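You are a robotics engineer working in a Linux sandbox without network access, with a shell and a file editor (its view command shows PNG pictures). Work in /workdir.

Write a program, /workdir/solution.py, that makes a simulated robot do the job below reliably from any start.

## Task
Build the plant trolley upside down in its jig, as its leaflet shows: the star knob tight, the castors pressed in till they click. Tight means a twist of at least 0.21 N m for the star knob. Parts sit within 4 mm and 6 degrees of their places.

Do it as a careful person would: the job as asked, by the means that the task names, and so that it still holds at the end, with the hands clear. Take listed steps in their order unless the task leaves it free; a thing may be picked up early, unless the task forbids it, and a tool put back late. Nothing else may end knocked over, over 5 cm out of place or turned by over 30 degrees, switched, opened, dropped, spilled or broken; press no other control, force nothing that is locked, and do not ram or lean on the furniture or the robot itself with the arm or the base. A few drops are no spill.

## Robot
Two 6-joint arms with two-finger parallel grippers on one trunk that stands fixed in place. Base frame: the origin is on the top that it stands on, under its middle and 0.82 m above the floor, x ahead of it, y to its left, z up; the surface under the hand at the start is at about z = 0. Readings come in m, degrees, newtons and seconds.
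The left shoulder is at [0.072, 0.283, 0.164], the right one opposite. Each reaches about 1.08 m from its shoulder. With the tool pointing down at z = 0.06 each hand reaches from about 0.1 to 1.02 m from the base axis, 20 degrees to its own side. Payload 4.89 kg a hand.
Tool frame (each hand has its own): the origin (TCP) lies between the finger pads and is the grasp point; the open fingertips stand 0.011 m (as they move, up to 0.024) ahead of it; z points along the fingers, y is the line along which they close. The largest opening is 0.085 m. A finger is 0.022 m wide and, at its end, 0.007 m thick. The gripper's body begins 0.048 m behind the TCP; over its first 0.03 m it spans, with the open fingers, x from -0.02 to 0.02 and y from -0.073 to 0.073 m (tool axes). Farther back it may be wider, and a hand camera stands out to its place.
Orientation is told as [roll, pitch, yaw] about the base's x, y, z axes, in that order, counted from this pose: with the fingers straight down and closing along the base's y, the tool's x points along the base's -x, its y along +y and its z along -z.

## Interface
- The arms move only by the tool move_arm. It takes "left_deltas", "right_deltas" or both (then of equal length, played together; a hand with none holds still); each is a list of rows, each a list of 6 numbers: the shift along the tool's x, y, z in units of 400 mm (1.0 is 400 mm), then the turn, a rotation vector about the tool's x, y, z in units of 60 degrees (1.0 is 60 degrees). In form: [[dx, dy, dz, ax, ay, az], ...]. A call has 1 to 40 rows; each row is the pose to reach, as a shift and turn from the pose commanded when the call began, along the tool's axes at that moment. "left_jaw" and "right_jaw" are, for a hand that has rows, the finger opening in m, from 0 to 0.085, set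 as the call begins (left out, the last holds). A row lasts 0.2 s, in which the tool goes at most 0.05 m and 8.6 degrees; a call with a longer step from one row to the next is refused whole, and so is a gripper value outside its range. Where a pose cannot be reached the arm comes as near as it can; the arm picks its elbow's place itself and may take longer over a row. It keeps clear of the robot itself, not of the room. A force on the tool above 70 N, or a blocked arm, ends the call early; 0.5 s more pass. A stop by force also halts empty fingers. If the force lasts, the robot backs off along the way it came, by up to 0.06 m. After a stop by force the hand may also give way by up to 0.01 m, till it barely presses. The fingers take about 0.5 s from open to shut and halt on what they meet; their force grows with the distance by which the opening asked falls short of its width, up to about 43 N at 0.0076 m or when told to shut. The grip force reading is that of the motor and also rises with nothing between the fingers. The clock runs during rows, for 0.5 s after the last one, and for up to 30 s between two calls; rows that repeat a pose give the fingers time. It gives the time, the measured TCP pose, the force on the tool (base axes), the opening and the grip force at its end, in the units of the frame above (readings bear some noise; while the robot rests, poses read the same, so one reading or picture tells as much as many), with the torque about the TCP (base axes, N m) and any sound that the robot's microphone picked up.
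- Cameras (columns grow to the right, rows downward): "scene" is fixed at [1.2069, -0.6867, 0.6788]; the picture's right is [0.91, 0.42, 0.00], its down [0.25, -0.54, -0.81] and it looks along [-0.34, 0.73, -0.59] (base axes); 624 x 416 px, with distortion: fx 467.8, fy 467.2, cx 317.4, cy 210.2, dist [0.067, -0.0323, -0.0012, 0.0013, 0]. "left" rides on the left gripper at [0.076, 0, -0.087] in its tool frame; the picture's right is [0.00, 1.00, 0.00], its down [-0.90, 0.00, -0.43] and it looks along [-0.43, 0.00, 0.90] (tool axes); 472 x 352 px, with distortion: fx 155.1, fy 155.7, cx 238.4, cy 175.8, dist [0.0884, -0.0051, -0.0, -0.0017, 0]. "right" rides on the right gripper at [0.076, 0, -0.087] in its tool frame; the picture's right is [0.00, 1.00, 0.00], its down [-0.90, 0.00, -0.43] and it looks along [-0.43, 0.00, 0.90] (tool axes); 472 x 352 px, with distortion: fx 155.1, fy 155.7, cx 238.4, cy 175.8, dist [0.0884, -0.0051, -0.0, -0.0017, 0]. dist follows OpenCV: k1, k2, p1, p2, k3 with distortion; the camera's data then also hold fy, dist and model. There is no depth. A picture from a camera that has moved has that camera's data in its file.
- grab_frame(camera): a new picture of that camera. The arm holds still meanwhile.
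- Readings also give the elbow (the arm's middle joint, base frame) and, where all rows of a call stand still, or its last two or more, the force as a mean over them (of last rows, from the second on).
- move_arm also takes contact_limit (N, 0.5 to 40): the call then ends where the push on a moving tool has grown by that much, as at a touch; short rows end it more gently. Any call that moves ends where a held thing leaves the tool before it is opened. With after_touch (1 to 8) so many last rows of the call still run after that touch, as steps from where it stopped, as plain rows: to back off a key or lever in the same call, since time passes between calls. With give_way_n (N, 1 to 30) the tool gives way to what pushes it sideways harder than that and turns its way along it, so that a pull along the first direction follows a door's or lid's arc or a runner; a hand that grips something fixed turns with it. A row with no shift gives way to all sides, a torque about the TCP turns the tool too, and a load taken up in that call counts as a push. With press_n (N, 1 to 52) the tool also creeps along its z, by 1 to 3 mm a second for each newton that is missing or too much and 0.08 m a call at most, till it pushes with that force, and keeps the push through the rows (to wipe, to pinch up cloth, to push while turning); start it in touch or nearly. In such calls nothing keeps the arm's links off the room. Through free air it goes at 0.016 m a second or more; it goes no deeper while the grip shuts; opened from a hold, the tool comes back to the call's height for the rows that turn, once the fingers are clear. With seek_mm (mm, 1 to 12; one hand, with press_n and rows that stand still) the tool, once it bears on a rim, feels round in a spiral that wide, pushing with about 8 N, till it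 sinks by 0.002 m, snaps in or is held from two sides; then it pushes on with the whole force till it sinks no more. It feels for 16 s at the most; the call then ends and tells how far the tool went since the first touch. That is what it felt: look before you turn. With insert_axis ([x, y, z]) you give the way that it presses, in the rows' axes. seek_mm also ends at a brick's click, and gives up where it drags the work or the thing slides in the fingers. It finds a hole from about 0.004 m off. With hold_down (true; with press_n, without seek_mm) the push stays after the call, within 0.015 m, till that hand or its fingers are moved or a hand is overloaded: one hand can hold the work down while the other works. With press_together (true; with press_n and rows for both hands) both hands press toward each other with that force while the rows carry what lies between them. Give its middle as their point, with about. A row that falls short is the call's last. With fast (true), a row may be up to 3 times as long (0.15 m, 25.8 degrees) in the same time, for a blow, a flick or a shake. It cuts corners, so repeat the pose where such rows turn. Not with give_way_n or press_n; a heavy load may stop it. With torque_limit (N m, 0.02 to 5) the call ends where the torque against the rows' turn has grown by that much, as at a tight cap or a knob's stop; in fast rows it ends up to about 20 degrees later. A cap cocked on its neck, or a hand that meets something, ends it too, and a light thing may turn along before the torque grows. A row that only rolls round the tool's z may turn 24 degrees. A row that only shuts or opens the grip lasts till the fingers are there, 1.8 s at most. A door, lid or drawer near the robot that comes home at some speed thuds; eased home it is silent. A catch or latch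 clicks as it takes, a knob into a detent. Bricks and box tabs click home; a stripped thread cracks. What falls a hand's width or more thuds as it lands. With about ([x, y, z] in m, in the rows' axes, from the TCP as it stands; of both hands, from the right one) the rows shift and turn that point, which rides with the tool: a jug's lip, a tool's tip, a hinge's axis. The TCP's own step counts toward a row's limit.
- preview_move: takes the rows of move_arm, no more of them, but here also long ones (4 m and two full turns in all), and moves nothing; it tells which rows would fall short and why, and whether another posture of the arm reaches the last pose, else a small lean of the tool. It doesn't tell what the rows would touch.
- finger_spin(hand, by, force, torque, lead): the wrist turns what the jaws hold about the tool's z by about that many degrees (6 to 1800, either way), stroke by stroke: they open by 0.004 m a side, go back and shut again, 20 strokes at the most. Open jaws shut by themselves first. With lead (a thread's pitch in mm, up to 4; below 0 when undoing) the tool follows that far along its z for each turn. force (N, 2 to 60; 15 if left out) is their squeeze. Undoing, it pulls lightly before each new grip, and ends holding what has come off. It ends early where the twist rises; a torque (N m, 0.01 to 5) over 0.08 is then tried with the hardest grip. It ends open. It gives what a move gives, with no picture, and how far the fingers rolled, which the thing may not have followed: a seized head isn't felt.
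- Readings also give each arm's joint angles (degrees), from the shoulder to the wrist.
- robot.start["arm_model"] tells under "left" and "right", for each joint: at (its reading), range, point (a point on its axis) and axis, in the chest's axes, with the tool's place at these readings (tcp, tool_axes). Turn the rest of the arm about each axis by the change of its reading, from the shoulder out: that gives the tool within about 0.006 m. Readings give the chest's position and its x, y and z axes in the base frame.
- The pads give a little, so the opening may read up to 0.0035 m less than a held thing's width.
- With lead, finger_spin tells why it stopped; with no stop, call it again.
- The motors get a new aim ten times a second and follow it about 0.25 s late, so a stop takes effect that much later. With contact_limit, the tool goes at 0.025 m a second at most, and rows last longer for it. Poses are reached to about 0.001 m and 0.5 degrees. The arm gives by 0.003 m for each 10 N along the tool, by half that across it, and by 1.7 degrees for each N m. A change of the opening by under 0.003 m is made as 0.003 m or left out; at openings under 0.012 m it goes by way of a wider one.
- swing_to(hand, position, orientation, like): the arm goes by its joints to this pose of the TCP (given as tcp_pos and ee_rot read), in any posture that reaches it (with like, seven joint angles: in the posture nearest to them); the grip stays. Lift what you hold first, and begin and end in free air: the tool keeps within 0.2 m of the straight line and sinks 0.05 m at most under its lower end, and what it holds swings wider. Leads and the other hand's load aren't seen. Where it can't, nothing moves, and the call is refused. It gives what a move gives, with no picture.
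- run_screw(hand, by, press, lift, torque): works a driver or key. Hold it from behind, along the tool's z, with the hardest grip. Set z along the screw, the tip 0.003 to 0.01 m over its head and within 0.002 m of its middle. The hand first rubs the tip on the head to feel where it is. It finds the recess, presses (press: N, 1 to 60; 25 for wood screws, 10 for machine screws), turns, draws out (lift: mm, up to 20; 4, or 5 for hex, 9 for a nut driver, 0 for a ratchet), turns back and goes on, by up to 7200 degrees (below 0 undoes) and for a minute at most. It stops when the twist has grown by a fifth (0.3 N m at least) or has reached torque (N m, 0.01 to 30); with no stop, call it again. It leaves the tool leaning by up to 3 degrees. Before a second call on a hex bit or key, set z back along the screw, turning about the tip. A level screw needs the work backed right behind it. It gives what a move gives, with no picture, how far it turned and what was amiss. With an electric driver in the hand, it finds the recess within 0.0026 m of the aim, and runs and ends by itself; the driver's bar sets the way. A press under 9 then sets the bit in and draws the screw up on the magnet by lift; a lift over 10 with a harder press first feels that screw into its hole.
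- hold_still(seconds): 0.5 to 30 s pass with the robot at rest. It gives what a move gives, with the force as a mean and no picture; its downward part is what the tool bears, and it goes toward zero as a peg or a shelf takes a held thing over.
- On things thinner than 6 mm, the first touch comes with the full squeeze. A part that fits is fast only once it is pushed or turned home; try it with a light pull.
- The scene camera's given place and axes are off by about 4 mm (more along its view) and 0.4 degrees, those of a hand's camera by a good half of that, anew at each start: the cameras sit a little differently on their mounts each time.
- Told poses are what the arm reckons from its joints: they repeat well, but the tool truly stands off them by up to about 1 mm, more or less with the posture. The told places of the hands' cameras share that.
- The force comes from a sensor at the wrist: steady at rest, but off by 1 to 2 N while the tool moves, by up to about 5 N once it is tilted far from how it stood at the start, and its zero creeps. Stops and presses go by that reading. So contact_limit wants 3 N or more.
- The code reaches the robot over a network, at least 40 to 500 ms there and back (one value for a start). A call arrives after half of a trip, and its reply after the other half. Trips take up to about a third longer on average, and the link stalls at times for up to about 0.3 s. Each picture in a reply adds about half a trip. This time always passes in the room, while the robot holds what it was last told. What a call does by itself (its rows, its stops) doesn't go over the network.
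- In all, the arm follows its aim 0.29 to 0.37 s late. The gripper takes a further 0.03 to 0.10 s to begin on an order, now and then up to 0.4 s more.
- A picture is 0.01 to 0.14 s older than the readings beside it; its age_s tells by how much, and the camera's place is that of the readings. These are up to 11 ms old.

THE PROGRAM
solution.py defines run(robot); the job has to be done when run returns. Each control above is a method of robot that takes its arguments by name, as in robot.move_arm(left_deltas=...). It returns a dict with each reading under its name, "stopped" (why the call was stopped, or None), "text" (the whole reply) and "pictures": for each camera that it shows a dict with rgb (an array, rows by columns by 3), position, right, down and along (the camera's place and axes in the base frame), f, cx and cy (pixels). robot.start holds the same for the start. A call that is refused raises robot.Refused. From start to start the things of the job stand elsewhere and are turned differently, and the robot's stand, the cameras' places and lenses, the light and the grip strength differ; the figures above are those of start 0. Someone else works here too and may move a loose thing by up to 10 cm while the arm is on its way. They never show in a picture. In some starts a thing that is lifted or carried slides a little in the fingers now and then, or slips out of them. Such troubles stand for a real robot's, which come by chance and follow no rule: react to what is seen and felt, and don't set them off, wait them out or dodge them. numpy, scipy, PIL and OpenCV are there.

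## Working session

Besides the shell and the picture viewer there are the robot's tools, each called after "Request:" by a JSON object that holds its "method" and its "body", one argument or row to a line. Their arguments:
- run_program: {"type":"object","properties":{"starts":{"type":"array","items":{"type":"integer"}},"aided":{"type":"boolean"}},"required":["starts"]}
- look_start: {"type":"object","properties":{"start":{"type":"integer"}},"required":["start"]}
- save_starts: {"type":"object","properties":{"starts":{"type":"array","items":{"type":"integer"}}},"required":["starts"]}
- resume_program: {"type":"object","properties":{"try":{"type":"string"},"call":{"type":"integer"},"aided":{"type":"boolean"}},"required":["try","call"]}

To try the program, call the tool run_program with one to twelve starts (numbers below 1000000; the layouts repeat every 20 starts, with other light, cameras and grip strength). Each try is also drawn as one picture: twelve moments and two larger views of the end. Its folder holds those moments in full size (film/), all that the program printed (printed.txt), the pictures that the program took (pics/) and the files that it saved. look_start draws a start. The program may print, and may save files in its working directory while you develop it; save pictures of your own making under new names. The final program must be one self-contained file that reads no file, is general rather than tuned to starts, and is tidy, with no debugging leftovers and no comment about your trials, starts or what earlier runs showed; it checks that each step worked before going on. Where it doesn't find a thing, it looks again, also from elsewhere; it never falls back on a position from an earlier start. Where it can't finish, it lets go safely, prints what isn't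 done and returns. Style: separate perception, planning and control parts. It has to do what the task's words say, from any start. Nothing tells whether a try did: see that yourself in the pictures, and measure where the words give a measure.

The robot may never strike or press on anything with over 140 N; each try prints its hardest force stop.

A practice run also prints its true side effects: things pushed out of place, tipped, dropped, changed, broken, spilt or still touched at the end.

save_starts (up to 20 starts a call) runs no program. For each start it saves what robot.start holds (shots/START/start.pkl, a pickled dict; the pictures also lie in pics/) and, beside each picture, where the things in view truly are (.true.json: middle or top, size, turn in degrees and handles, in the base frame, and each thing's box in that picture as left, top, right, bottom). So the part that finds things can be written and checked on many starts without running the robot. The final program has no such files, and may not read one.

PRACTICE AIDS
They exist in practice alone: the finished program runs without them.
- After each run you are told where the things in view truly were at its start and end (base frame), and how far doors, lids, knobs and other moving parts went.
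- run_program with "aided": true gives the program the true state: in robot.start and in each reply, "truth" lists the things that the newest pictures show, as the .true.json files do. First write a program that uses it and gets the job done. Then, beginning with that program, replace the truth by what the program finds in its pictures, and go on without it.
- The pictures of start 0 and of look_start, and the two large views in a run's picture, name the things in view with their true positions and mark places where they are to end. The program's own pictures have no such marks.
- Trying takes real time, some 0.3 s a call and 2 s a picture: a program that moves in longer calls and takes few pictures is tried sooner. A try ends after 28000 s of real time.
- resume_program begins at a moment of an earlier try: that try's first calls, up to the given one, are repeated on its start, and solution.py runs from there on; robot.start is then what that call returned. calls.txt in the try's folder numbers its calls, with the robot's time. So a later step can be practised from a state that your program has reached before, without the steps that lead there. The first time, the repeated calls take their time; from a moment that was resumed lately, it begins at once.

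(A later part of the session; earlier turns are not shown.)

```bash
cd /workdir && cat src/0_head.py src/4_job.py
```

```text
"""Builds the plant trolley upside down in its jig.

The file has five parts: geometry, the kit's shapes, perception, planning and control.
The job at its end strings them together. Lengths are in m, angles in degrees, forces in N,
and a pose is a 4 x 4 matrix in the robot's base frame.
"""
import contextlib
import copy
import functools
import itertools
from dataclasses import dataclass, field, replace

import cv2
import numpy as np
from scipy.optimize import least_squares
from scipy.spatial import ConvexHull, KDTree
from scipy.spatial.transform import Rotation


# ======================================================================================
# Geometry
# ======================================================================================

UP = np.array([0.0, 0.0, 1.0])
FINGERS_DOWN = np.diag([-1.0, 1.0, -1.0, 1.0])
inverse = np.linalg.inv
length = np.linalg.norm


def frame(x=0.0, y=0.0, z=0.0, yaw=0.0, pitch=0.0, roll=0.0):
    pose = np.eye(4)
    pose[:3, :3] = Rotation.from_euler('xyz', [roll, pitch, yaw], degrees=True).as_matrix()
    pose[:3, 3] = x, y, z
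    return pose


def place(pose):
    return pose[..., :3, 3]


def heading(pose):
    return np.degrees(np.arctan2(pose[1, 0], pose[0, 0]))


def tilt(pose):
    return np.degrees(np.arccos(np.clip(pose[2, 2], -1, 1)))


def attitude(pose):
    """Roll and pitch."""
    x, y, z = pose[2, :3]
    return tuple(np.degrees([np.arctan2(y, z), np.arctan2(-x, np.hypot(y, z))]))


def shifted(pose, shift):
    moved = pose.copy()
    moved[..., :3, 3] += shift
    return moved


def twisted(pose, twist):
    """The pose moved by a shift and a rotation vector along its own axes; for many twists, many poses."""
    twist = np.asarray(twist, float)
    step = np.tile(np.eye(4), twist.shape[:-1] + (1, 1))
    step[..., :3, :3] = Rotation.from_rotvec(twist[..., 3:]).as_matrix()
    step[..., :3, 3] = twist[..., :3]
    return pose @ step


def turned(pose, turns):
    return pose @ np.array([frame(yaw=turn) for turn in turns])


def twist_between(first, second):
    step = inverse(first) @ second
    return np.r_[place(step), Rotation.from_matrix(step[:3, :3]).as_rotvec()]


def carried(pose, points):
    """Points given in a pose's own axes, in the axes of its parent."""
    return np.asarray(points) @ np.swapaxes(pose[..., :3, :3], -1, -2) + place(pose)[..., None, :]


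def unit(vectors):
    return vectors / np.maximum(length(vectors, axis=-1, keepdims=True), 1e-12)


def wrapped(angle):
    return (angle + 180) % 360 - 180


def circle(radius, z=0.0, x=0.0, y=0.0, count=32):
    angles = np.linspace(0, 2 * np.pi, count, endpoint=False)
    return np.c_[x + radius * np.cos(angles), y + radius * np.sin(angles), np.full(count, z)]


def cylinder(radius, low, high, x=0.0, y=0.0):
    return np.vstack([circle(radius, low, x, y), circle(radius, high, x, y)])


def cuboid(low, high, steps=(2, 2, 2)):
    return np.array(list(itertools.product(*map(np.linspace, low, high, steps))))


def level_grid(half, pitch):
    """Rows and columns of points that fill a level rectangle round the origin."""
    xs, ys = (np.arange(-extent, extent, pitch) for extent in half[:2])
    return np.stack(np.meshgrid(xs, ys, [0.0], indexing='ij'), axis=-1)[:, :, 0]


def crosses(points, eye, planes, grow=0.0, nearest=0.0):
    """Which lines of sight from points to an eye pass through a convex solid."""
    outside = points @ planes[:, :3].T + planes[:, 3] - grow
    rate = (eye - points) @ planes[:, :3].T
    at = -outside / np.where(np.abs(rate) < 1e-12, 1e-12, rate)
    enters = np.where(rate < -1e-12, at, -np.inf).max(axis=1)
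    leaves = np.where(rate >= -1e-12, at, np.inf).min(axis=1)
    return np.maximum(enters, nearest) < np.minimum(leaves, 1.0)


def all_round(count):
    """Directions spread evenly over a sphere."""
    z, angles = np.linspace(-1, 1, count), np.arange(count) * np.pi * (3 - np.sqrt(5))
    return np.c_[np.sqrt(1 - z * z) * np.cos(angles), np.sqrt(1 - z * z) * np.sin(angles), z]


@dataclass
class Box:
    pose: np.ndarray
    half: np.ndarray

    @staticmethod
    def around(pose, low, high):
        low, high = np.array(low), np.array(high)
        return Box(pose @ frame(*(low + high) / 2), (high - low) / 2)

    def distance(self, points):
        beyond = np.abs((points - place(self.pose)) @ self.pose[:3, :3]) - self.half
        return length(np.maximum(beyond, 0), axis=-1) + np.minimum(beyond.max(axis=-1), 0)


# ======================================================================================
# The kit and the gripper
# ======================================================================================

# Colour directions in which a shape stands out from what surrounds it.
GREENER = (-0.5, 1.0, -0.5)
REDDER = (0.9, 0.2, -0.4)
BLUER = (-0.7, 0.0, 0.7)
LIGHTER = (0.58, 0.58, 0.58)
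DARKER = (-0.58, -0.58, -0.58)
ANY = (0.0, 0.0, 0.0)


class Piece:
    """A convex solid or a flat mark of a part: its stuff, and the contrast that its outline shows."""

    def __init__(self, cloud, stuff=None, contrast=None, hole=False):
        self.cloud, self.stuff, self.contrast, self.hole = np.asarray(cloud, float), stuff, contrast, hole
        _, extents, axes = np.linalg.svd(self.cloud - self.cloud[0], full_matrices=False)
        self.solid, self.normal = extents[2] > 1e-6, axes[2]
        self.planes = np.unique(ConvexHull(self.cloud).equations.round(7), axis=0) if self.solid else None


def surface_points(pieces, count=4000):
    """Points spread over the outside of a part's solids, with their normals and the stuff at each."""
    solids = [piece for piece in pieces if piece.solid]
    hulls = [ConvexHull(piece.cloud) for piece in solids]
    corners = np.vstack([hull.points[hull.simplices] for hull in hulls])
    areas = length(np.cross(corners[:, 1] - corners[:, 0], corners[:, 2] - corners[:, 0]), axis=1)
    faces = np.searchsorted(np.cumsum(areas), (np.arange(count) + 0.5) / count * areas.sum())
    points = np.einsum('ij,ijk->ik', np.random.default_rng(0).dirichlet(np.ones(3), count), corners[faces])
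    normals = np.vstack([hull.equations[:, :3] for hull in hulls])[faces]
    stuffs = np.concatenate([[piece.stuff] * hull.nsimplex for piece, hull in zip(solids, hulls)])[faces]
    bare = np.all([((points + 1e-4 * normals) @ piece.planes[:, :3].T + piece.planes[:, 3]).max(axis=1) > 0
                   for piece in solids], axis=0)
    return points[bare], normals[bare], stuffs[bare]


class Appearance:
    """A few points of a part's surface, and how much area each of them shows to an eye in any direction."""

    DIRECTIONS = all_round(400)

    def __init__(self, pieces, count=260):
        points, normals, stuffs = surface_points(pieces)
        chosen, gaps = [], np.full(len(points), np.inf)
        for _ in range(count):
            chosen.append(gaps.argmax())
            gaps = np.minimum(gaps, length(points - points[chosen[-1]], axis=1))
        shares = np.bincount(KDTree(points[chosen]).query(points)[1], minlength=count) / len(points)
        self.points, self.stuffs, normals = points[chosen], stuffs[chosen], normals[chosen]
        self.areas = 4 * shares * np.maximum(self.DIRECTIONS @ normals.T, 0)
        for piece in pieces:
            if piece.solid:
                self.areas *= [~crosses(self.points + 0.0005 * normals, eye, piece.planes) for eye in self.DIRECTIONS]
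            elif piece.hole:
                away = self.points - piece.cloud.mean(axis=0)
                in_hole = (length(away, axis=1) < np.ptp(piece.cloud[:, 0]) / 2) & (np.abs(away[:, 2]) < 1e-4)
                self.areas[:, in_hole] *= -1


@dataclass(eq=False)
class Kind:
    """A kind of part. Its origin lies on its axis, and z points up when it is fitted."""
    name: str
    pieces: list
    turns: tuple = (0,)         # turns about z that leave it the same
    count: int = 1
    stands: float = 0.0         # height of the origin over the board as the kit is laid out
    droop: float = 0.0          # how far it leans as it is laid out
    patches: tuple = ()         # what gives it away: a stuff, how large a patch of it shows, and at what z
    width: float = 0.0          # between the finger pads, which close along its y
    grasps: tuple = ()          # where the fingers may end: along x, and their lowest corner's depth under the origin
    bite: float = 1.0           # how far over that corner the pads may first meet it
    pinches: tuple = ()         # ways to take it lying: a frame between the pads, with y across them, and the width
    rests: tuple = ((0, 0),)    # roll and pitch at which it can be left on the board
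    tumbles: float = 170.0      # how far it tips over when it falls
    travel: float = 0.0         # from first meeting its seat to sitting in it
    slack: float = 0.0025       # how far over its seat it may be let go

    def __post_init__(self):
        self.cloud = np.vstack([piece.cloud for piece in self.pieces])
        self.low, self.high = self.cloud.min(axis=0), self.cloud.max(axis=0)
        self.middle = (self.low + self.high) / 2

    def appearance(self):
        return Appearance(self.pieces)

    def whole(self):
        """The same kind, known by all its edges and not just those that show best when it is upright."""
        pieces = [Piece(piece.cloud, piece.stuff, piece.contrast or ANY, piece.hole) for piece in self.pieces]
        return replace(self, pieces=pieces)

    def edges(self, pose):
        return self if pose[2, 2] > 0.97 else self.whole


ROUND = tuple(range(0, 360, 15))
BOARD_THICKNESS = 0.012
BEAM_HEIGHT = 0.024
BOLT_HEIGHT = 0.011             # over the beams' top
HOLE_PITCH = 0.115              # from the bolt to each castor hole
HOLE_RADIUS = 0.0077
AXLE = (0.015, 0.0, 0.0263)     # of a castor's wheels
TYRE_RADIUS, TYRE_GAP = 0.020, 0.021
JIG_BLOCKS = ((0, 0, 0.153, 0.019), (-0.059, 0, 0.012, 0.032), (0.059, 0, 0.012, 0.032))   # middles and half sizes
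LEAFLET_SLOPE = 59.0
BOARD_COLOUR = (140, 163, 180)


def slab(low, high, stuff, contrast):
    """A block, known by its top face."""
    return [Piece(cuboid(low, high, (15, 5, 2)), stuff), Piece(cuboid(high, low, (2, 2, 1)), stuff, contrast)]


def beam_pieces():
    holes = [Piece(circle(HOLE_RADIUS, x=x), 'wood', LIGHTER, hole=True) for x in (-HOLE_PITCH, HOLE_PITCH)]
    return holes + slab((-0.14, -0.022, -BEAM_HEIGHT), (0.14, 0.022, 0), 'wood', REDDER)


def washer_pieces():
    hole = [Piece(circle(0.0043, z), 'steel', ANY, hole=True) for z in (0, -0.003)]
    return hole + [Piece(cylinder(0.015, -0.003, 0), 'steel'), Piece(circle(0.015), 'steel', ANY)]


def knob_pieces():
    lobes = [cylinder(0.0048, -0.009, 0, x, y) for y, x, _ in circle(0.0124, count=5)]
    core = [cylinder(0.0132, -0.009, 0), cylinder(0.008, -0.021, -0.009)]
    bore = Piece(circle(0.003, -0.021), 'green', GREENER, hole=True)
    return [Piece(cloud, 'green', GREENER) for cloud in lobes + core] + [bore]


def guard_pieces():
    top = cuboid((-0.022, -0.0255, -0.003), (0.0295, 0.0255, 0))
    sides = [cuboid((-0.022, 0.0225, -0.018), (0.0295, 0.0255, -0.003)) * (1, side, 1) for side in (1, -1)]
    end = cuboid((0.0255, -0.0225, -0.018), (0.0295, 0.0225, -0.003))
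    return ([Piece(cloud, 'green') for cloud in [top, end] + sides] + [Piece(top[top[:, 2] == 0], 'green', GREENER)]
            + [Piece(circle(HOLE_RADIUS, z), 'green', GREENER, hole=True) for z in (0, -0.003)])


def socket_pieces():
    bore = [Piece(circle(0.0047, z), 'white', ANY, hole=True) for z in (0, -0.026)]
    return bore + [Piece(cylinder(0.011, -0.006, 0), 'white'), Piece(cylinder(0.007, -0.026, -0.006), 'white'),
                   Piece(circle(0.011), 'white', ANY)]


def castor_pieces():
    tyre = np.vstack([cylinder(TYRE_RADIUS, 0.0112, 0.0172), cylinder(0.0192, 0.0105, 0.018)])
    fork, tail = (carried(frame(0.0292, 0, 0.0265, pitch=-10.6), cuboid((back, -0.0066, -0.0076), (0, 0.0066, 0.0076)))
                  for back in (-0.028, -0.002))
    pieces = [Piece(cylinder(0.0085, 0.0015, 0.0245), 'dark', DARKER), Piece(fork, 'dark'), Piece(tail, 'dark', DARKER),
              Piece(cylinder(0.008, 0, 0.0015), 'steel'),
              Piece(np.vstack([cylinder(0.0036, -0.018, 0), circle(0.002, -0.020)]), 'steel')]
    for side in (frame(*AXLE, roll=roll) for roll in (90, -90)):
        pieces += [Piece(carried(side, tyre), 'tyre', ANY),
                   Piece(carried(side, cylinder(0.0143, 0.018, 0.019)), 'dark'),
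                   Piece(carried(side, circle(0.0143, 0.019)), 'dark', DARKER)]
    return pieces


BOARD = Kind('board', slab((-0.155, -0.43, -BOARD_THICKNESS), (0.155, 0.43, 0), None, BLUER))
LEAFLET = Kind('leaflet', slab((-0.309, -0.21, -0.003), (0, 0.21, 0), None, ANY))
LABEL = Kind('label', slab((-0.009, -0.066, -0.001), (0.009, 0.066, 0), 'white', None))
HOLE = Kind('hole', [Piece(circle(HOLE_RADIUS), None, LIGHTER, hole=True)], ROUND,
            stands=BEAM_HEIGHT, patches=(('shade', 0.015, 0),))
STUDDED_BEAM = Kind('studded beam', beam_pieces(), (0, 180), stands=BEAM_HEIGHT)
CROSS_BEAM = Kind('cross beam', beam_pieces() + [Piece(circle(0.004), 'wood', LIGHTER, hole=True)], (0, 180),
                  stands=BEAM_HEIGHT, width=0.044, grasps=((-0.047, 0.019), (0.047, 0.019)), travel=BEAM_HEIGHT,
                  pinches=((frame(x=0.047, z=-0.012), 0.044),), tumbles=8.0)
WASHER = Kind('washer', washer_pieces(), ROUND, stands=0.015, patches=(('steel', 0.03, 0),),
              width=0.030, grasps=((0, 0.0058), (0, 0.0036)), bite=0.0028, travel=BOLT_HEIGHT, slack=0.005,
              pinches=((frame(z=-0.0015), 0.030), (frame(x=0.009, z=-0.0015, roll=90), 0.003)), tumbles=25.0)
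KNOB = Kind('star knob', knob_pieces(), tuple(range(0, 360, 72)), stands=0.021, patches=(('green', 0.032, -0.005),),
            width=0.033, grasps=((0, 0.012),), travel=0.008,
            pinches=((frame(y=0.002, z=-0.0065, yaw=90), 0.033), (frame(z=-0.016, yaw=90), 0.016),
                     (frame(z=-0.0105, roll=90), 0.021)),
            rests=((0, 0), (60, 0), (85, 0), (180, 0)))
GUARD = Kind('end guard', guard_pieces(), count=4, stands=0.018, patches=(('green', 0.06, -0.008),),
             width=0.051, grasps=((0.003, 0.012), (-0.006, 0.011), (-0.011, 0.009)), bite=0.005, travel=0.015,
             pinches=((frame(x=0.004, z=-0.009), 0.051), (frame(x=0.004, z=-0.002, yaw=90), 0.0515)),
             rests=((0, 0), (90, 0), (-90, 0), (0, 90), (180, 0)))
SOCKET = Kind('socket', socket_pieces(), ROUND, count=4, stands=0.028,
              patches=(('shade', 0.01, -0.002), ('white', 0.026, -0.004)),
              width=0.022, grasps=((0, 0.0085), (0, 0.0055)), bite=0.0025, travel=0.020, slack=0.004,
              pinches=((frame(z=-0.004), 0.022), (frame(z=-0.018), 0.014), (frame(z=-0.013, roll=90), 0.026)),
              rests=((0, 0), (0, 79), (0, 100), (0, 180)))
CASTOR = Kind('castor', castor_pieces(), count=4, stands=0.0235, droop=2.0, patches=(('dark', 0.04, 0.024),),
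< truncated lines 331-523 >
...0.36), across)

    def calibrate(self, side, views, marks):
        """Finds how a hand's camera sits, by looking at holes from three sides till the sightings agree."""
        points = sorted((place(pose) for _, pose in marks),
                        key=lambda point: self.planner.viewpoints(side, point, THREE_SIDES, FROM_NEAR)[1])
        for point in points[:3]:
            views += self.station.views_of(point, THREE_SIDES, FROM_NEAR, [side])
            self.station.mounts[side], sightings, scatter = calibrate(views, marks)
            if sightings >= 8 and scatter < 0.35:
                break

    def take_stock(self, views):
        """Adds the parts that the pictures show to the list. Tells whether the kit is complete."""
        world = self.world
        for kind in LOOSE_KINDS:
            for pose, match in find_parts(views, kind, world):
                along = abs(pose[:3, 0] @ world.board.pose[:3, 1]) > 0.95
                in_jig = kind is CROSS_BEAM and along and length((place(pose) - place(world.board.pose))[:2]) < 0.03
                part = Part(STUDDED_BEAM if in_jig else kind, pose, fitted=in_jig)
                room = all(other.box.distance(part.middle) > 0.005 for other in world.parts)
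                room &= all(label.box.distance(part.middle) > 0.03 for label in world.fixtures)
                if room and match > SURE_MATCH - 0.05 and len(world.all(part.kind)) < kind.count:
                    world.parts.append(part)
        return all(len(world.all(kind)) == kind.count for kind in LOOSE_KINDS + (STUDDED_BEAM,))

    def survey(self):
        world = self.world
        views = self.scan((-0.3, -0.1, 0.1, 0.3), -0.02)
        marks = find_marks(views, world)
        if not marks:
            raise Stuck('no part of the kit was found')
        for side in SIDES[::-1]:
            self.calibrate(side, [view for view in views if view.side == side], marks)
        world.board.pose = fit_sheet(views, BOARD, world.board.pose)
        world.fixtures = find_labels(views, world.board)
        sight_leaflet(views, world.leaflet)
        complete = self.take_stock(views) or any(map(self.take_stock, self.further_views()))
        if not (complete or world.all(STUDDED_BEAM)):
            raise Stuck('the studded beam was not found in its jig')
        world.add_fixtures()
        world.parts += [Part(kind, shifted(world.board.pose, 0.1 * UP), lost=True)
                        for kind in LOOSE_KINDS for _ in range(kind.count - len(world.all(kind)))]

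    def study(self, part, spot):
        """Looks closely at a spot from three sides. Tells whether the part is there, and notes how it lies."""
        views = self.station.views_of(spot, THREE_SIDES, FROM_ASIDE)
        if len(views) < 2:
            views += self.station.views_of(spot, (60, 170, -60), FROM_NEAR)
        for point in stray_spots(views, part.kind, self.world, spot, 0.025)[:1]:
            pose, match = find_tumbled(views, part.kind, point, self.world)
            if borne_out(part.kind, pose, match):
                part.pose, part.lost, part.astray = pose, False, True
        return not part.lost

    def search(self, part):
        """Looks for a part: where it last was, then round that place, then all over the board."""
        last, tried = part.middle, []
        if last[2] < self.world.floor + 0.06 and self.study(part, last):
            return
        for views in self.further_views(np.r_[last[:2], self.world.floor]):
            spots = stray_spots(views, part.kind, self.world, last, 0.25)
            for spot in [spot for spot in spots if all(length((spot - other)[:2]) > 0.015 for other in tried)][:4]:
                tried.append(spot)
                if self.study(part, spot):
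                    return
        raise Stuck(f'the {part.kind.name} was not found')


class Fitter:
    """Brings parts into their seats one move at a time, planning anew after each."""

    def __init__(self, station, scout):
        self.station, self.scout, self.planner, self.world = station, scout, station.planner, station.world

    def take(self, transfer):
        """Looks at a part and grips it."""
        hand, part, width = self.station.hands[transfer.side], transfer.part, transfer.grip.width
        self.station.go(hand, look_pose(transfer.pick), width + FINGER_PLAY)
        if not sight(self.station.look(hand), part, self.world):
            part.lost = True
            part.failed.append(transfer.pick)
            raise Setback(f'the {part.kind.name} is not where it was')
        clear = way_out(transfer.pick, part, width)
        hand.glide(shifted(transfer.pick, clear))
        hand.creep(place(transfer.pick) - place(hand.aim))
        if (place(hand.pose) - place(transfer.pick)) @ unit(clear) > 0.0025 or not hand.grasp(width):
            part.lost = True
            part.failed.append(transfer.pick)
            self.back_off(hand, part, width)
            raise Setback(f'the fingers missed the {part.kind.name}')
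        part.failed.clear()
        hand.load, hand.clicks = Load(part, inverse(hand.pose) @ part.pose @ frame(yaw=transfer.turn), width), 0
        hand.load.hold, hand.load.match = find_gripped(self.station.look(hand), hand.pose, hand.load)
        return hand

    def lift(self, hand):
        part = hand.load.part
        part.pose, part.astray = hand.pose @ hand.load.hold, True
        rise = max(part.kind.travel + 0.015, self.world.floor + 0.045 - part.cloud[:, 2].min())
        hand.glide(shifted(hand.aim, rise * UP))

    def back_off(self, hand, part, width):
        """Opens the fingers and takes them clear of a part."""
        hand.relax()
        hand.set_fingers(width + FINGER_PLAY)
        hand.glide(shifted(hand.aim, way_out(hand.pose, part, width)))

    def let_go(self, hand):
        width, part = hand.load.width, hand.unload()
        self.back_off(hand, part, width)
        return part

    def put_down(self, hand):
        """Lowers the load onto whatever is under it and lets go."""
        hand.creep(-carried(hand.pose @ hand.load.hold, hand.load.part.kind.cloud)[:, 2].min() * UP)
        return self.let_go(hand)

    def drag(self, part):
        """Draws a part that the fingers can't get round into the open."""
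        way = self.planner.drag(part)
        if way is None:
            raise Stuck(f'the {part.kind.name} is out of reach')
        hand, pose, shift = self.station.hands[way[0]], *way[1:]
        self.station.go(hand, shifted(pose, 0.03 * UP), 0.0)
        part.lost = True
        part.failed.clear()
        if hand.creep(-0.045 * UP, 4.0):
            hand.wipe(shift)
        hand.glide(shifted(hand.aim, 0.04 * UP))

    def carry(self, hand, seat):
        """Carries the load near a seat and sees how it lies in the fingers. Gives the picture taken there."""
        load = hand.load
        self.station.go(hand, look_pose(seat.pose @ inverse(load.hold)))
        view = self.station.look(hand)
        before, load.hold = load.hold, find_held(view, hand.pose, load)
        load.part.pose = hand.pose @ load.hold
        if tilt(inverse(before) @ load.hold) > 4 or length(place(before) - place(load.hold)) > 0.007:
            load.doubts += 2 * (seat.kind is KNOB and seat.final)
            raise Setback(f'the {seat.kind.name} slid in the fingers')
        return view

    def set_down(self, hand, seat):
        """Leaves the load on the board. Unless it stands upright there, it may roll and has to be found again."""
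        self.carry(hand, seat)
        hand.glide(shifted(seat.pose @ inverse(hand.load.hold), 0.012 * UP))
        part = self.put_down(hand)
        if tilt(seat.pose) < 1:
            part.pose, part.lost = frame(*place(part.pose)[:2], place(seat.pose)[2], heading(part.pose)), False

    def insert(self, hand, seat):
        """Lowers the load into a seat: a guard a little outside and then home, a knob just onto its bolt."""
        load, kind, base = hand.load, seat.kind, seat.base
        seen = sight_seat(self.carry(hand, seat), seat, self.world)
        if seat.final and base.kind in (GUARD, SOCKET) and not (seen and base.seat.holds(base, 0.0045)):
            base.fitted, base.astray, base.lost, load.doubts = False, True, not seen, max(load.doubts, 2)
            raise Setback(f'the {base.kind.name} has left its seat')
        goal, outward = seat.pose @ inverse(load.hold), seat.pose[:3, 0]
        short = 0.0 if seat.final else 0.006
        for height in (0.012, 0.004):
            hand.glide(shifted(goal, 0.002 * outward * (kind is GUARD) + (kind.travel + height) * UP))
        if kind is KNOB:
            hand.creep(-0.012 * UP)
            hand.seek(3)
        elif not hand.lower(place(goal)[2] + short, kind.slack - short / 2, 2 if kind is GUARD else 3):
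            load.doubts += 1
            raise Setback(f'the {kind.name} did not go in')
        if kind is GUARD:
            hand.creep(outward * ((place(goal) - place(hand.pose)) @ outward - 0.001) + 0.001 * UP, 6.0)

    def stamp(self, hand, castor):
        """Presses a castor home with the fingertips on its tyres. Tells whether it clicked."""
        axle = carried(castor.pose, [AXLE])[0]
        on_tyres = shifted(hand.aim, axle - place(hand.aim)) @ frame(z=-TYRE_RADIUS - fingertip_reach(TYRE_GAP))
        hand.glide(shifted(on_tyres, 0.01 * UP), jaw=TYRE_GAP)
        clicked = hand.creep(-0.018 * UP) and hand.press(MOST_PRESS + 8)
        hand.glide(shifted(on_tyres, 0.015 * UP))
        return clicked

    def finish(self, hand, seat, pose):
        """Makes the load fast in its seat if it needs that, lets go and checks that it is there."""
        part, kind, look = hand.load.part, seat.kind, look_pose(pose @ inverse(hand.load.hold))
        if kind is KNOB:
            hand.unload()
            part.fast = hand.screw(KNOB_TORQUE, KNOB_LEAD)
            self.back_off(hand, part, kind.width)
        else:
            part.fast = kind is CASTOR and hand.press(MOST_PRESS)
            self.let_go(hand)
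        part.pose = pose
        if kind is CASTOR and not part.fast:
            part.fast = self.stamp(hand, part)
        self.station.go(hand, look)
        in_place = sight(self.station.look(hand), part, self.world) and seat.holds(part)
        if not in_place or kind is KNOB and not part.fast:
            raise Setback(f'the {kind.name} does not seem to sit right')
        part.lost, part.fitted = False, True

    def fetch(self, seat):
        """Makes the next move with a part for a seat, with one that has gone astray first."""
        for part in self.world.parts:
            if part.lost:
                self.scout.search(part)
        parts = self.world.loose(seat.kind)
        parts = [part for part in parts if part.astray][:1] or parts
        part = parts[0]
        if seat.holds(part) and (part.fast or seat.kind not in FASTENED_KINDS):
            part.fitted = True
        elif len(part.failed) > 2 or not (transfer := self.planner.transfer(parts, seat)):
            self.drag(part)
        elif seat.holds(part) and transfer.target.final:
            self.finish(self.take(transfer), seat, part.pose)
        else:
            hand = self.take(transfer)
            self.lift(hand)
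            self.deliver(hand, transfer.target)

    def deliver(self, hand, seat):
        if seat is None:
            self.put_down(hand)
        elif seat.base is self.world.board:
            self.set_down(hand, seat)
        elif seat.final:
            self.insert(hand, seat)
            self.finish(hand, seat, seat.pose)
        else:
            self.insert(hand, seat)
            part = self.let_go(hand)
            part.pose, part.lost = shifted(seat.pose, 0.002 * UP), False

    def rise(self):
        for hand in self.station.hands.values():
            if hand.height < self.world.floor + 0.11:
                with contextlib.suppress(Setback):
                    hand.glide(shifted(hand.aim, 0.035 * UP))

    def install(self, seat):
        """Fills a seat. Gives the part that is in it."""
        parts = self.world.loose(seat.kind)
        for _ in range(ROUNDS):
            try:
                hand = next((hand for hand in self.station.hands.values() if hand.load), None)
                if hand:
                    self.deliver(hand, self.planner.target(hand.side, hand.load, seat))
                elif not seat.base.fitted:
                    self.install(seat.base.seat)
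                else:
                    self.fetch(seat)
            except Setback as setback:
                print(f'Trying again: {setback}.')
                self.rise()
            for part in parts:
                if part.fitted:
                    part.seat = seat
                    return part
        raise Stuck(f'the {seat.kind.name} could not be fitted')

    def withdraw(self):
        """Puts down what is still held and takes both hands clear."""
        for hand in sorted(self.station.hands.values(), key=lambda hand: hand in self.station.parked):
            with contextlib.suppress(Setback):
                if hand.load:
                    self.put_down(hand)
                self.station.park(hand)


def build(fitter, world):
    """The leaflet's steps, in their order."""
    studded = world.all(STUDDED_BEAM)[0]
    if studded.pose[:3, 0] @ world.board.pose[:3, 1] < 0:
        studded.pose = studded.pose @ frame(yaw=180)
    cross = fitter.install(Seat(CROSS_BEAM, studded, frame(yaw=90)))
    if cross.pose[:3, 0] @ studded.pose[:3, 1] < 0:
        cross.pose = cross.pose @ frame(yaw=180)
    fitter.install(Seat(WASHER, studded, frame(z=0.003)))
    fitter.install(Seat(KNOB, studded, frame(z=0.024)))
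    ends = [(cross, 180), (studded, 0), (cross, 0), (studded, 180)]
    guards = [fitter.install(Seat(GUARD, beam, frame(yaw=yaw) @ frame(x=HOLE_PITCH, z=0.003))) for beam, yaw in ends]
    sockets = [fitter.install(Seat(SOCKET, guard, frame(z=0.006))) for guard in guards]
    for socket, (beam, _) in zip(sockets, ends):
        fitter.install(Seat(CASTOR, socket, frame(yaw=heading(beam.pose) - heading(socket.pose))))


def report(parts):
    done = [part.kind for part in parts if part.fitted and (part.fast or part.kind not in FASTENED_KINDS)]
    left = [f'{kind.count - done.count(kind)} x {kind.name}' for kind in LOOSE_KINDS if done.count(kind) < kind.count]
    print('Not done: ' + ', '.join(left) + '.' if left else 'The trolley is built.')


def run(robot):
    hands = {side: Hand(robot, side) for side in SIDES}
    fitter = None
    try:
        world = find_bench(robot, hands)
        station = Station(hands, Planner(robot.start, world))
        fitter = Fitter(station, Scout(station))
        fitter.scout.survey()
        build(fitter, world)
    except Exception as trouble:        # whatever it is, the hands still have to let go and withdraw
        print(f'Giving up: {trouble}.')
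    if fitter:
        fitter.withdraw()
    report(fitter.world.parts if fitter else [])
```

```bash
cd /workdir && sed -n 325,473p src/0_head.py
```

```text
SOCKET = Kind('socket', socket_pieces(), ROUND, count=4, stands=0.028,
              patches=(('shade', 0.01, -0.002), ('white', 0.026, -0.004)),
              width=0.022, grasps=((0, 0.0085), (0, 0.0055)), bite=0.0025, travel=0.020, slack=0.004,
              pinches=((frame(z=-0.004), 0.022), (frame(z=-0.018), 0.014), (frame(z=-0.013, roll=90), 0.026)),
              rests=((0, 0), (0, 79), (0, 100), (0, 180)))
CASTOR = Kind('castor', castor_pieces(), count=4, stands=0.0235, droop=2.0, patches=(('dark', 0.04, 0.024),),
              width=0.038, grasps=((0.009, -0.014),), travel=0.020, slack=0.005,
              pinches=((frame(*AXLE), 0.038),
                       *((frame(*AXLE, pitch=pitch) @ frame(y=side * 0.0145, yaw=90), 0.040)
                         for pitch in range(0, 180, 45) for side in (1, -1))),
              rests=((0, -52), (0, 88), (90, 0), (-90, 0)))
LOOSE_KINDS = (CROSS_BEAM, WASHER, KNOB, GUARD, SOCKET, CASTOR)
FASTENED_KINDS = (KNOB, CASTOR)
# What a kind is laid out on: half its width, how far it goes on past the last part, and its top from the parts' origin.
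RACKS = ((CASTOR, 0.019, 0.025, -0.0015), (SOCKET, 0.0175, 0.021, -0.0115), (WASHER, 0.008, 0.008, -0.003))

PAD_WIDTH = 0.022
FULL_OPENING = 0.085
CAMERA_IN_TOOL = frame(0.076, 0.0, -0.087, pitch=-25.6) @ frame(yaw=90)


def fingertip_reach(opening):
    """How far the fingertips stand ahead of the TCP."""
    return np.interp(opening, [0.022, 0.03, 0.044, 0.055, 0.07, 0.085], [0.0243, 0.0237, 0.0223, 0.0206, 0.0165, 0.011])


def gripper_pieces(opening):
    """The gripper as its camera sees it, in the tool's axes."""
    tip, gap = fingertip_reach(opening), opening / 2
    pad = cuboid((-0.011, gap + 0.001, tip - 0.037), (0.011, gap + 0.008, tip))
    root = cuboid((-0.014, gap, tip - 0.048), (0.014, gap + 0.026, tip - 0.038))
    back = np.vstack([root, cuboid((-0.007, gap + 0.005, tip - 0.012), (0.007, gap + 0.014, tip - 0.011))])
    link = np.vstack([root, cuboid((-0.02, 0.01, -0.07), (0.02, 0.07, -0.06))])
    clouds = [cloud * (1, side, 1) for cloud in (pad, back, link) for side in (1, -1)]
    return [Piece(cloud) for cloud in clouds + [cuboid((-0.022, -0.07, -0.09), (0.022, 0.07, -0.05))]]


@dataclass(eq=False)
class Part:
    kind: Kind
    pose: np.ndarray
    fitted: bool = False
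    lost: bool = False          # its pose is only where it was last known to be
    astray: bool = False        # it has left its place in the kit
    fast: bool = False          # it has clicked in or been screwed tight
    seat: 'Seat' = None         # that it was fitted into
    failed: list = field(default_factory=list)      # tool poses at which it could not be taken

    @property
    def box(self):
        return Box.around(self.pose, self.kind.low, self.kind.high)

    @property
    def cloud(self):
        return carried(self.pose, self.kind.cloud)

    @property
    def middle(self):
        return place(self.box.pose)


@dataclass(eq=False)
class Seat:
    """Where a part belongs, or may wait: a pose on the part that carries it."""
    kind: Kind
    base: Part
    offset: np.ndarray
    final: bool = True

    @property
    def pose(self):
        return self.base.pose @ self.offset

    @property
    def turns(self):
        """The turns about z at which a part may be put there."""
        return ROUND if self.kind is KNOB and self.final else self.kind.turns

    def turned(self, turn):
        return replace(self, offset=self.offset @ frame(yaw=turn))

    def holds(self, part, leeway=0.0035):
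        """Whether a part is in this seat. A knob or a castor may have some way to go yet."""
        misses = np.array([twist_between(pose, part.pose) for pose in turned(self.pose, self.turns)])
        if part.fast:
            return length(misses[0, :3]) < 0.008
        way_to_go = {KNOB: 0.013, CASTOR: 0.005}.get(self.kind, 0.002)
        near = length(misses[0, :2]) < leeway and -0.003 < misses[0, 2] < way_to_go
        return near and np.degrees(length(misses[:, 3:], axis=1).min()) < (9 if self.turns is ROUND else 4)


@dataclass
class Load:
    """A part in a gripper, with its pose in the tool's axes and its width between the pads."""
    part: Part
    hold: np.ndarray
    width: float
    match: float = 0.0          # how well a picture bore that pose out when it was taken
    doubts: int = 0             # from 2 on it is not fitted from this hold, from 4 on it is put down anywhere


def fixture(pose, low, high):
    return Part(Kind('fixture', slab(low, high, 'wood', None)), pose, fitted=True)


@dataclass
class World:
    """What is known of the bench."""
    board: Part
    leaflet: Part
    parts: list = field(default_factory=list)
    fixtures: list = field(default_factory=list)

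    @property
    def floor(self):
        return place(self.board.pose)[2]

    def ground(self, points):
        """The height of the board or the table under these points."""
        local = carried(inverse(self.board.pose), points)
        return self.floor - BOARD_THICKNESS * (np.abs(local[..., :2]) > BOARD.high[:2]).any(axis=-1)

    def all(self, kind):
        return [part for part in self.parts if part.kind is kind]

    def loose(self, kind):
        return [part for part in self.all(kind) if not part.fitted]

    def things(self, without=None):
        return [part for part in self.parts if part is not without and not part.lost] + self.fixtures + [self.leaflet]

    def near(self, point, without=None):
        return [thing for thing in self.things(without) if thing.box.distance(point) < 0.15]

    def add_fixtures(self):
        """Notes the racks, the washer's post and the jig's blocks, from the parts that they hold."""
        across, along = self.board.pose[:3, :2].T
        for kind, half, margin, top in RACKS:
            rest = sorted(self.all(kind), key=lambda part: place(part.pose) @ along)
            while rest:
                first = place(rest[0].pose)
                row = [part for part in rest if abs((place(part.pose) - first) @ across) < half]
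                rest = [part for part in rest if part not in row]
                span = (place(row[-1].pose) - first) @ along
                self.fixtures.append(fixture(frame(*first, heading(self.board.pose)),
                                             (-half, -margin, -kind.stands), (half, span + margin, top)))
        for beam, (x, y, half_x, half_y) in itertools.product(self.all(STUDDED_BEAM), JIG_BLOCKS):
            foot = beam.pose @ frame(x, y, -BEAM_HEIGHT)
            self.fixtures.append(fixture(foot, (-half_x, -half_y, 0), (half_x, half_y, 0.010)))
```

```bash
cd /workdir && cat src/3_control.py; sed -n 1,60p src/4_job.py
```

```text
# ======================================================================================
# Control
# ======================================================================================

MOST_ROWS = 20                  # in one call


class Setback(Exception):
    """A step went wrong in a way that another attempt may mend."""


class Stuck(Exception):
    """The job can't go on."""


class Hand:
    """One arm: keeps track of its commanded pose and offers guarded moves."""

    ROW_UNITS = np.r_[[0.4] * 3, [np.radians(60)] * 3]

    def __init__(self, robot, side):
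        self.robot, self.side = robot, side
        self.load, self.clicks = None, 0
        self.read(robot.start)
        self.aim = self.pose.copy()

    def read(self, reply):
        roll, pitch, yaw = reply[f'{self.side}_ee_rot']
        self.pose = frame(*reply[f'{self.side}_tcp_pos'], yaw, pitch, roll) @ FINGERS_DOWN
        self.force = np.array(reply[f'{self.side}_ft_force'])
        self.opening = reply[f'{self.side}_width']
        self.stopped = reply.get('stopped') or ''
        heard = ' '.join(line for line in reply.get('text', '').splitlines() if line.startswith('heard'))
        self.clicks += 'snap' in heard or 'click' in heard

    @property
    def height(self):
        return place(self.pose)[2]

    def command(self, poses, jaw=None, **options):
        """Plays rows through these poses. Tells whether they ran to their end."""
        rows = [(twist_between(self.aim, pose) / self.ROW_UNITS).tolist() for pose in poses]
        if jaw is not None:
            options[f'{self.side}_jaw'] = float(np.clip(jaw, 0, FULL_OPENING))
        self.read(self.robot.move_arm(**{f'{self.side}_deltas': rows}, **options))
        if 'line' in self.stopped:
            way = unit(place(poses[-1]) - place(self.aim))
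            self.aim = shifted(self.aim, way * ((place(self.pose) - place(self.aim)) @ way))
        elif self.stopped or 'press_n' in options:
            self.aim = self.pose.copy()
        else:
            self.aim = poses[-1].copy()
        if self.load and self.opening < self.load.width / 2:
            raise Setback(f'the {self.unload().kind.name} slipped out')
        return not self.stopped

    def unload(self):
        """Takes note that the load is no longer held, and that nothing is known yet of where it ends up."""
        part = self.load.part
        part.pose, part.lost, self.load = self.pose @ self.load.hold, True, None
        return part

    def travel(self, poses, jaw=None):
        """Follows a path through free air."""
        for first in range(0, len(poses), MOST_ROWS):
            if not self.command(poses[first:first + MOST_ROWS], jaw if first == 0 else None):
                raise Setback(f'the {self.side} hand was stopped on its way')
        miss = twist_between(self.aim, self.pose)
        if length(miss[:3]) > 0.006 or length(miss[3:]) > 0.05:
            self.aim = self.pose.copy()
            raise Setback(f'the {self.side} hand fell short')
        self.aim = twisted(self.aim, 0.3 * miss)

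    def line(self, goal, step):
        twist = twist_between(self.aim, goal)
        count = int(np.ceil(max(length(twist[:3]) / step, np.degrees(length(twist[3:])) / 5, 1e-6)))
        return np.array([twisted(self.aim, twist * (index + 1) / count) for index in range(count)])

    def glide(self, goal, step=0.02, jaw=None):
        """A short straight move through free air."""
        self.travel(self.line(goal, step), jaw)

    def creep(self, shift, limit=5.0):
        """A slow straight move, slowest at its end, that stops at a touch. Tells whether it touched."""
        to_go = np.r_[np.arange(0, 0.008, 0.0016), np.arange(0.008, length(shift), 0.004)][::-1]
        poses = [shifted(self.aim, shift - rest * unit(shift)) for rest in to_go if rest <= length(shift)]
        return not all(self.command(poses[first:first + MOST_ROWS], contact_limit=limit)
                       for first in range(0, len(poses), MOST_ROWS))

    def seek(self, reach):
        """Feels round on a rim for the way down, so many mm wide. Tells whether it found one."""
        return not self.command([self.aim] * 2, press_n=8, seek_mm=reach, insert_axis=(-self.aim[2, :3]).tolist())

    def lower(self, height, slack, reach):
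        """Goes down to a height, feeling for the way in if it stops short. Tells whether it came within some slack."""
        def arrived():
            return self.clicks > 0 or self.height < height + slack

        for _ in range(3):
            self.creep((height - 0.003 - self.height) * UP)
            over_rim = shifted(self.aim, 0.002 * UP)
            if not (arrived() or self.seek(reach) or arrived()):
                self.glide(over_rim)
                reach += 2
            elif arrived():
                return True
        return False

    def wipe(self, shift):
        """Slides the fingertips along, bearing down lightly."""
        self.command(self.line(shifted(self.aim, shift), 0.004), press_n=4, insert_axis=(-self.aim[2, :3]).tolist())

    def set_fingers(self, opening):
        self.command([self.aim] * 2, opening)

    def grasp(self, width):
        """Shuts the fingers softly, then hard. Tells whether they hold something of that width."""
        shut = self.command([self.aim] * 2, width - 0.002) and self.command([self.aim] * 2, 0.0)
        return shut and abs(self.opening - width) < 0.004

    def relax(self):
        """Takes the push off whatever the hand bears on."""
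        if length(place(self.pose) - place(self.aim)) > 0.0012:
            self.command(self.line(shifted(self.aim, place(self.pose) - place(self.aim)), 0.006))

    def press(self, most):
        """Pushes straight down in small steps till something clicks. Tells whether it did."""
        rest, start = self.force.copy(), self.height
        for _ in range(20):
            push = self.force - rest
            if self.clicks or push[2] > most or start - self.height > 0.008:
                break
            self.command([shifted(self.aim, np.r_[np.clip(push[:2] / 5000, -0.0015, 0.0015), -0.003])])
        return self.clicks > 0

    def screw(self, torque, lead):
        """Turns what is between the fingers till it is tight. Tells whether it became so."""
        for _ in range(6):
            self.read(self.robot.finger_spin(hand=self.side, by=1800, force=20, torque=torque, lead=lead))
            self.aim = self.pose.copy()
            if self.stopped:
                break
        return 'torque' in self.stopped

    def picture(self):
        return self.robot.grab_frame(camera=self.side)['pictures'][self.side]


class Station:
    """Both hands at the bench: takes each about while the other is out of its way, and lets them look."""

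    def __init__(self, hands, planner):
        self.hands, self.planner, self.world = hands, planner, planner.world
        self.mounts = {side: np.zeros(6) for side in SIDES}
        self.parked = set()

    def go(self, hand, goal, opening=None):
        for other in self.hands.values():
            if other is not hand:
                self.park(other)
        self.parked.discard(hand)
        widest = max(hand.opening, opening or 0.0)
        hand.travel(self.planner.route(hand.side, hand.aim, goal, widest, hand.load), opening)

    def park(self, hand):
        if hand not in self.parked:
            hand.travel(self.planner.route(hand.side, hand.aim, self.planner.park(hand.side), hand.opening, hand.load))
            self.parked.add(hand)

    def look(self, hand):
        view = View.of_hand(hand.picture(), hand.pose, hand.opening, self.mounts[hand.side], hand.side)
        view.balance(self.world.board)
        return view

    def views_of(self, point, yaws, offset, sides=SIDES):
        """Pictures of a point from several sides, by the hand that gets there best."""
        options = {side: self.planner.viewpoints(side, point, yaws, offset) for side in sides}
        hand, views = self.hands[min(sides, key=lambda side: options[side][1])], []
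        for pose in options[hand.side][0]:
            try:
                self.go(hand, pose, FULL_OPENING)
            except Setback as setback:
                print(f'Looking from where the hand is: {setback}.')
            views.append(self.look(hand))
        return views


# ======================================================================================
# The job
# ======================================================================================

ROUNDS = 24                     # moves and mishaps that one part may take
KNOB_TORQUE, KNOB_LEAD = 0.32, 1.0
MOST_PRESS = 46.0
FROM_ABOVE = (-0.04, 0.0, -0.18)        # the tool's offsets from a point that its camera is to show
FROM_NEAR = (-0.04, 0.0, -0.1)
FROM_ASIDE = (0.02, 0.0, -0.075)
THREE_SIDES = (110, 0, -110)


def find_bench(robot, hands):
    """The kit's board and its leaflet, from the scene camera."""
    picture = robot.start['pictures']['scene']
    for _ in range(3):
        view = View.of_scene(picture)
        board = find_board(view)
        if board:
            view.balance(board)
            leaflet = find_leaflet(view, board)
            if leaflet:
                return World(board, leaflet)
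        for hand in hands.values():
            hand.glide(shifted(hand.aim, (0, 0.05 * np.sign(place(hand.aim)[1]), 0.06)))
        picture = robot.grab_frame(camera='scene')['pictures']['scene']
    raise Stuck('the kit and its leaflet were not found')


class Scout:
    """Finds the kit's parts at the start, and again whenever one is not where it was."""

    def __init__(self, station):
        self.station, self.planner, self.world = station, station.planner, station.world

    def scan(self, stations, across):
        """Pictures along the board, looking one way on the way out and the other on the way back."""
        points = list(carried(self.world.board.pose, [(across, along, 0.0) for along in stations]))
        return [view for yaw, way in ((90, 1), (-90, -1)) for point in points[::way]
                for view in self.station.views_of(point, [yaw], FROM_ABOVE)]

    def further_views(self, first=None):
        """One set of pictures after another: round a first point if one is given, then along the board's two sides."""
        if first is not None:
            yield self.station.views_of(first, (90, -90), FROM_ABOVE)
        for across in (0.04, -0.07):
            yield self.scan((-0.36, -0.2, 0.0, 0.2, 0.36), across)

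    def calibrate(self, side, views, marks):
        """Finds how a hand's camera sits, by looking at holes from three sides till the sightings agree."""
        points = sorted((place(pose) for _, pose in marks),
                        key=lambda point: self.planner.viewpoints(side, point, THREE_SIDES, FROM_NEAR)[1])
        for point in points[:3]:
            views += self.station.views_of(point, THREE_SIDES, FROM_NEAR, [side])
            self.station.mounts[side], sightings, scatter = calibrate(views, marks)
            if sightings >= 8 and scatter < 0.35:
                break
```

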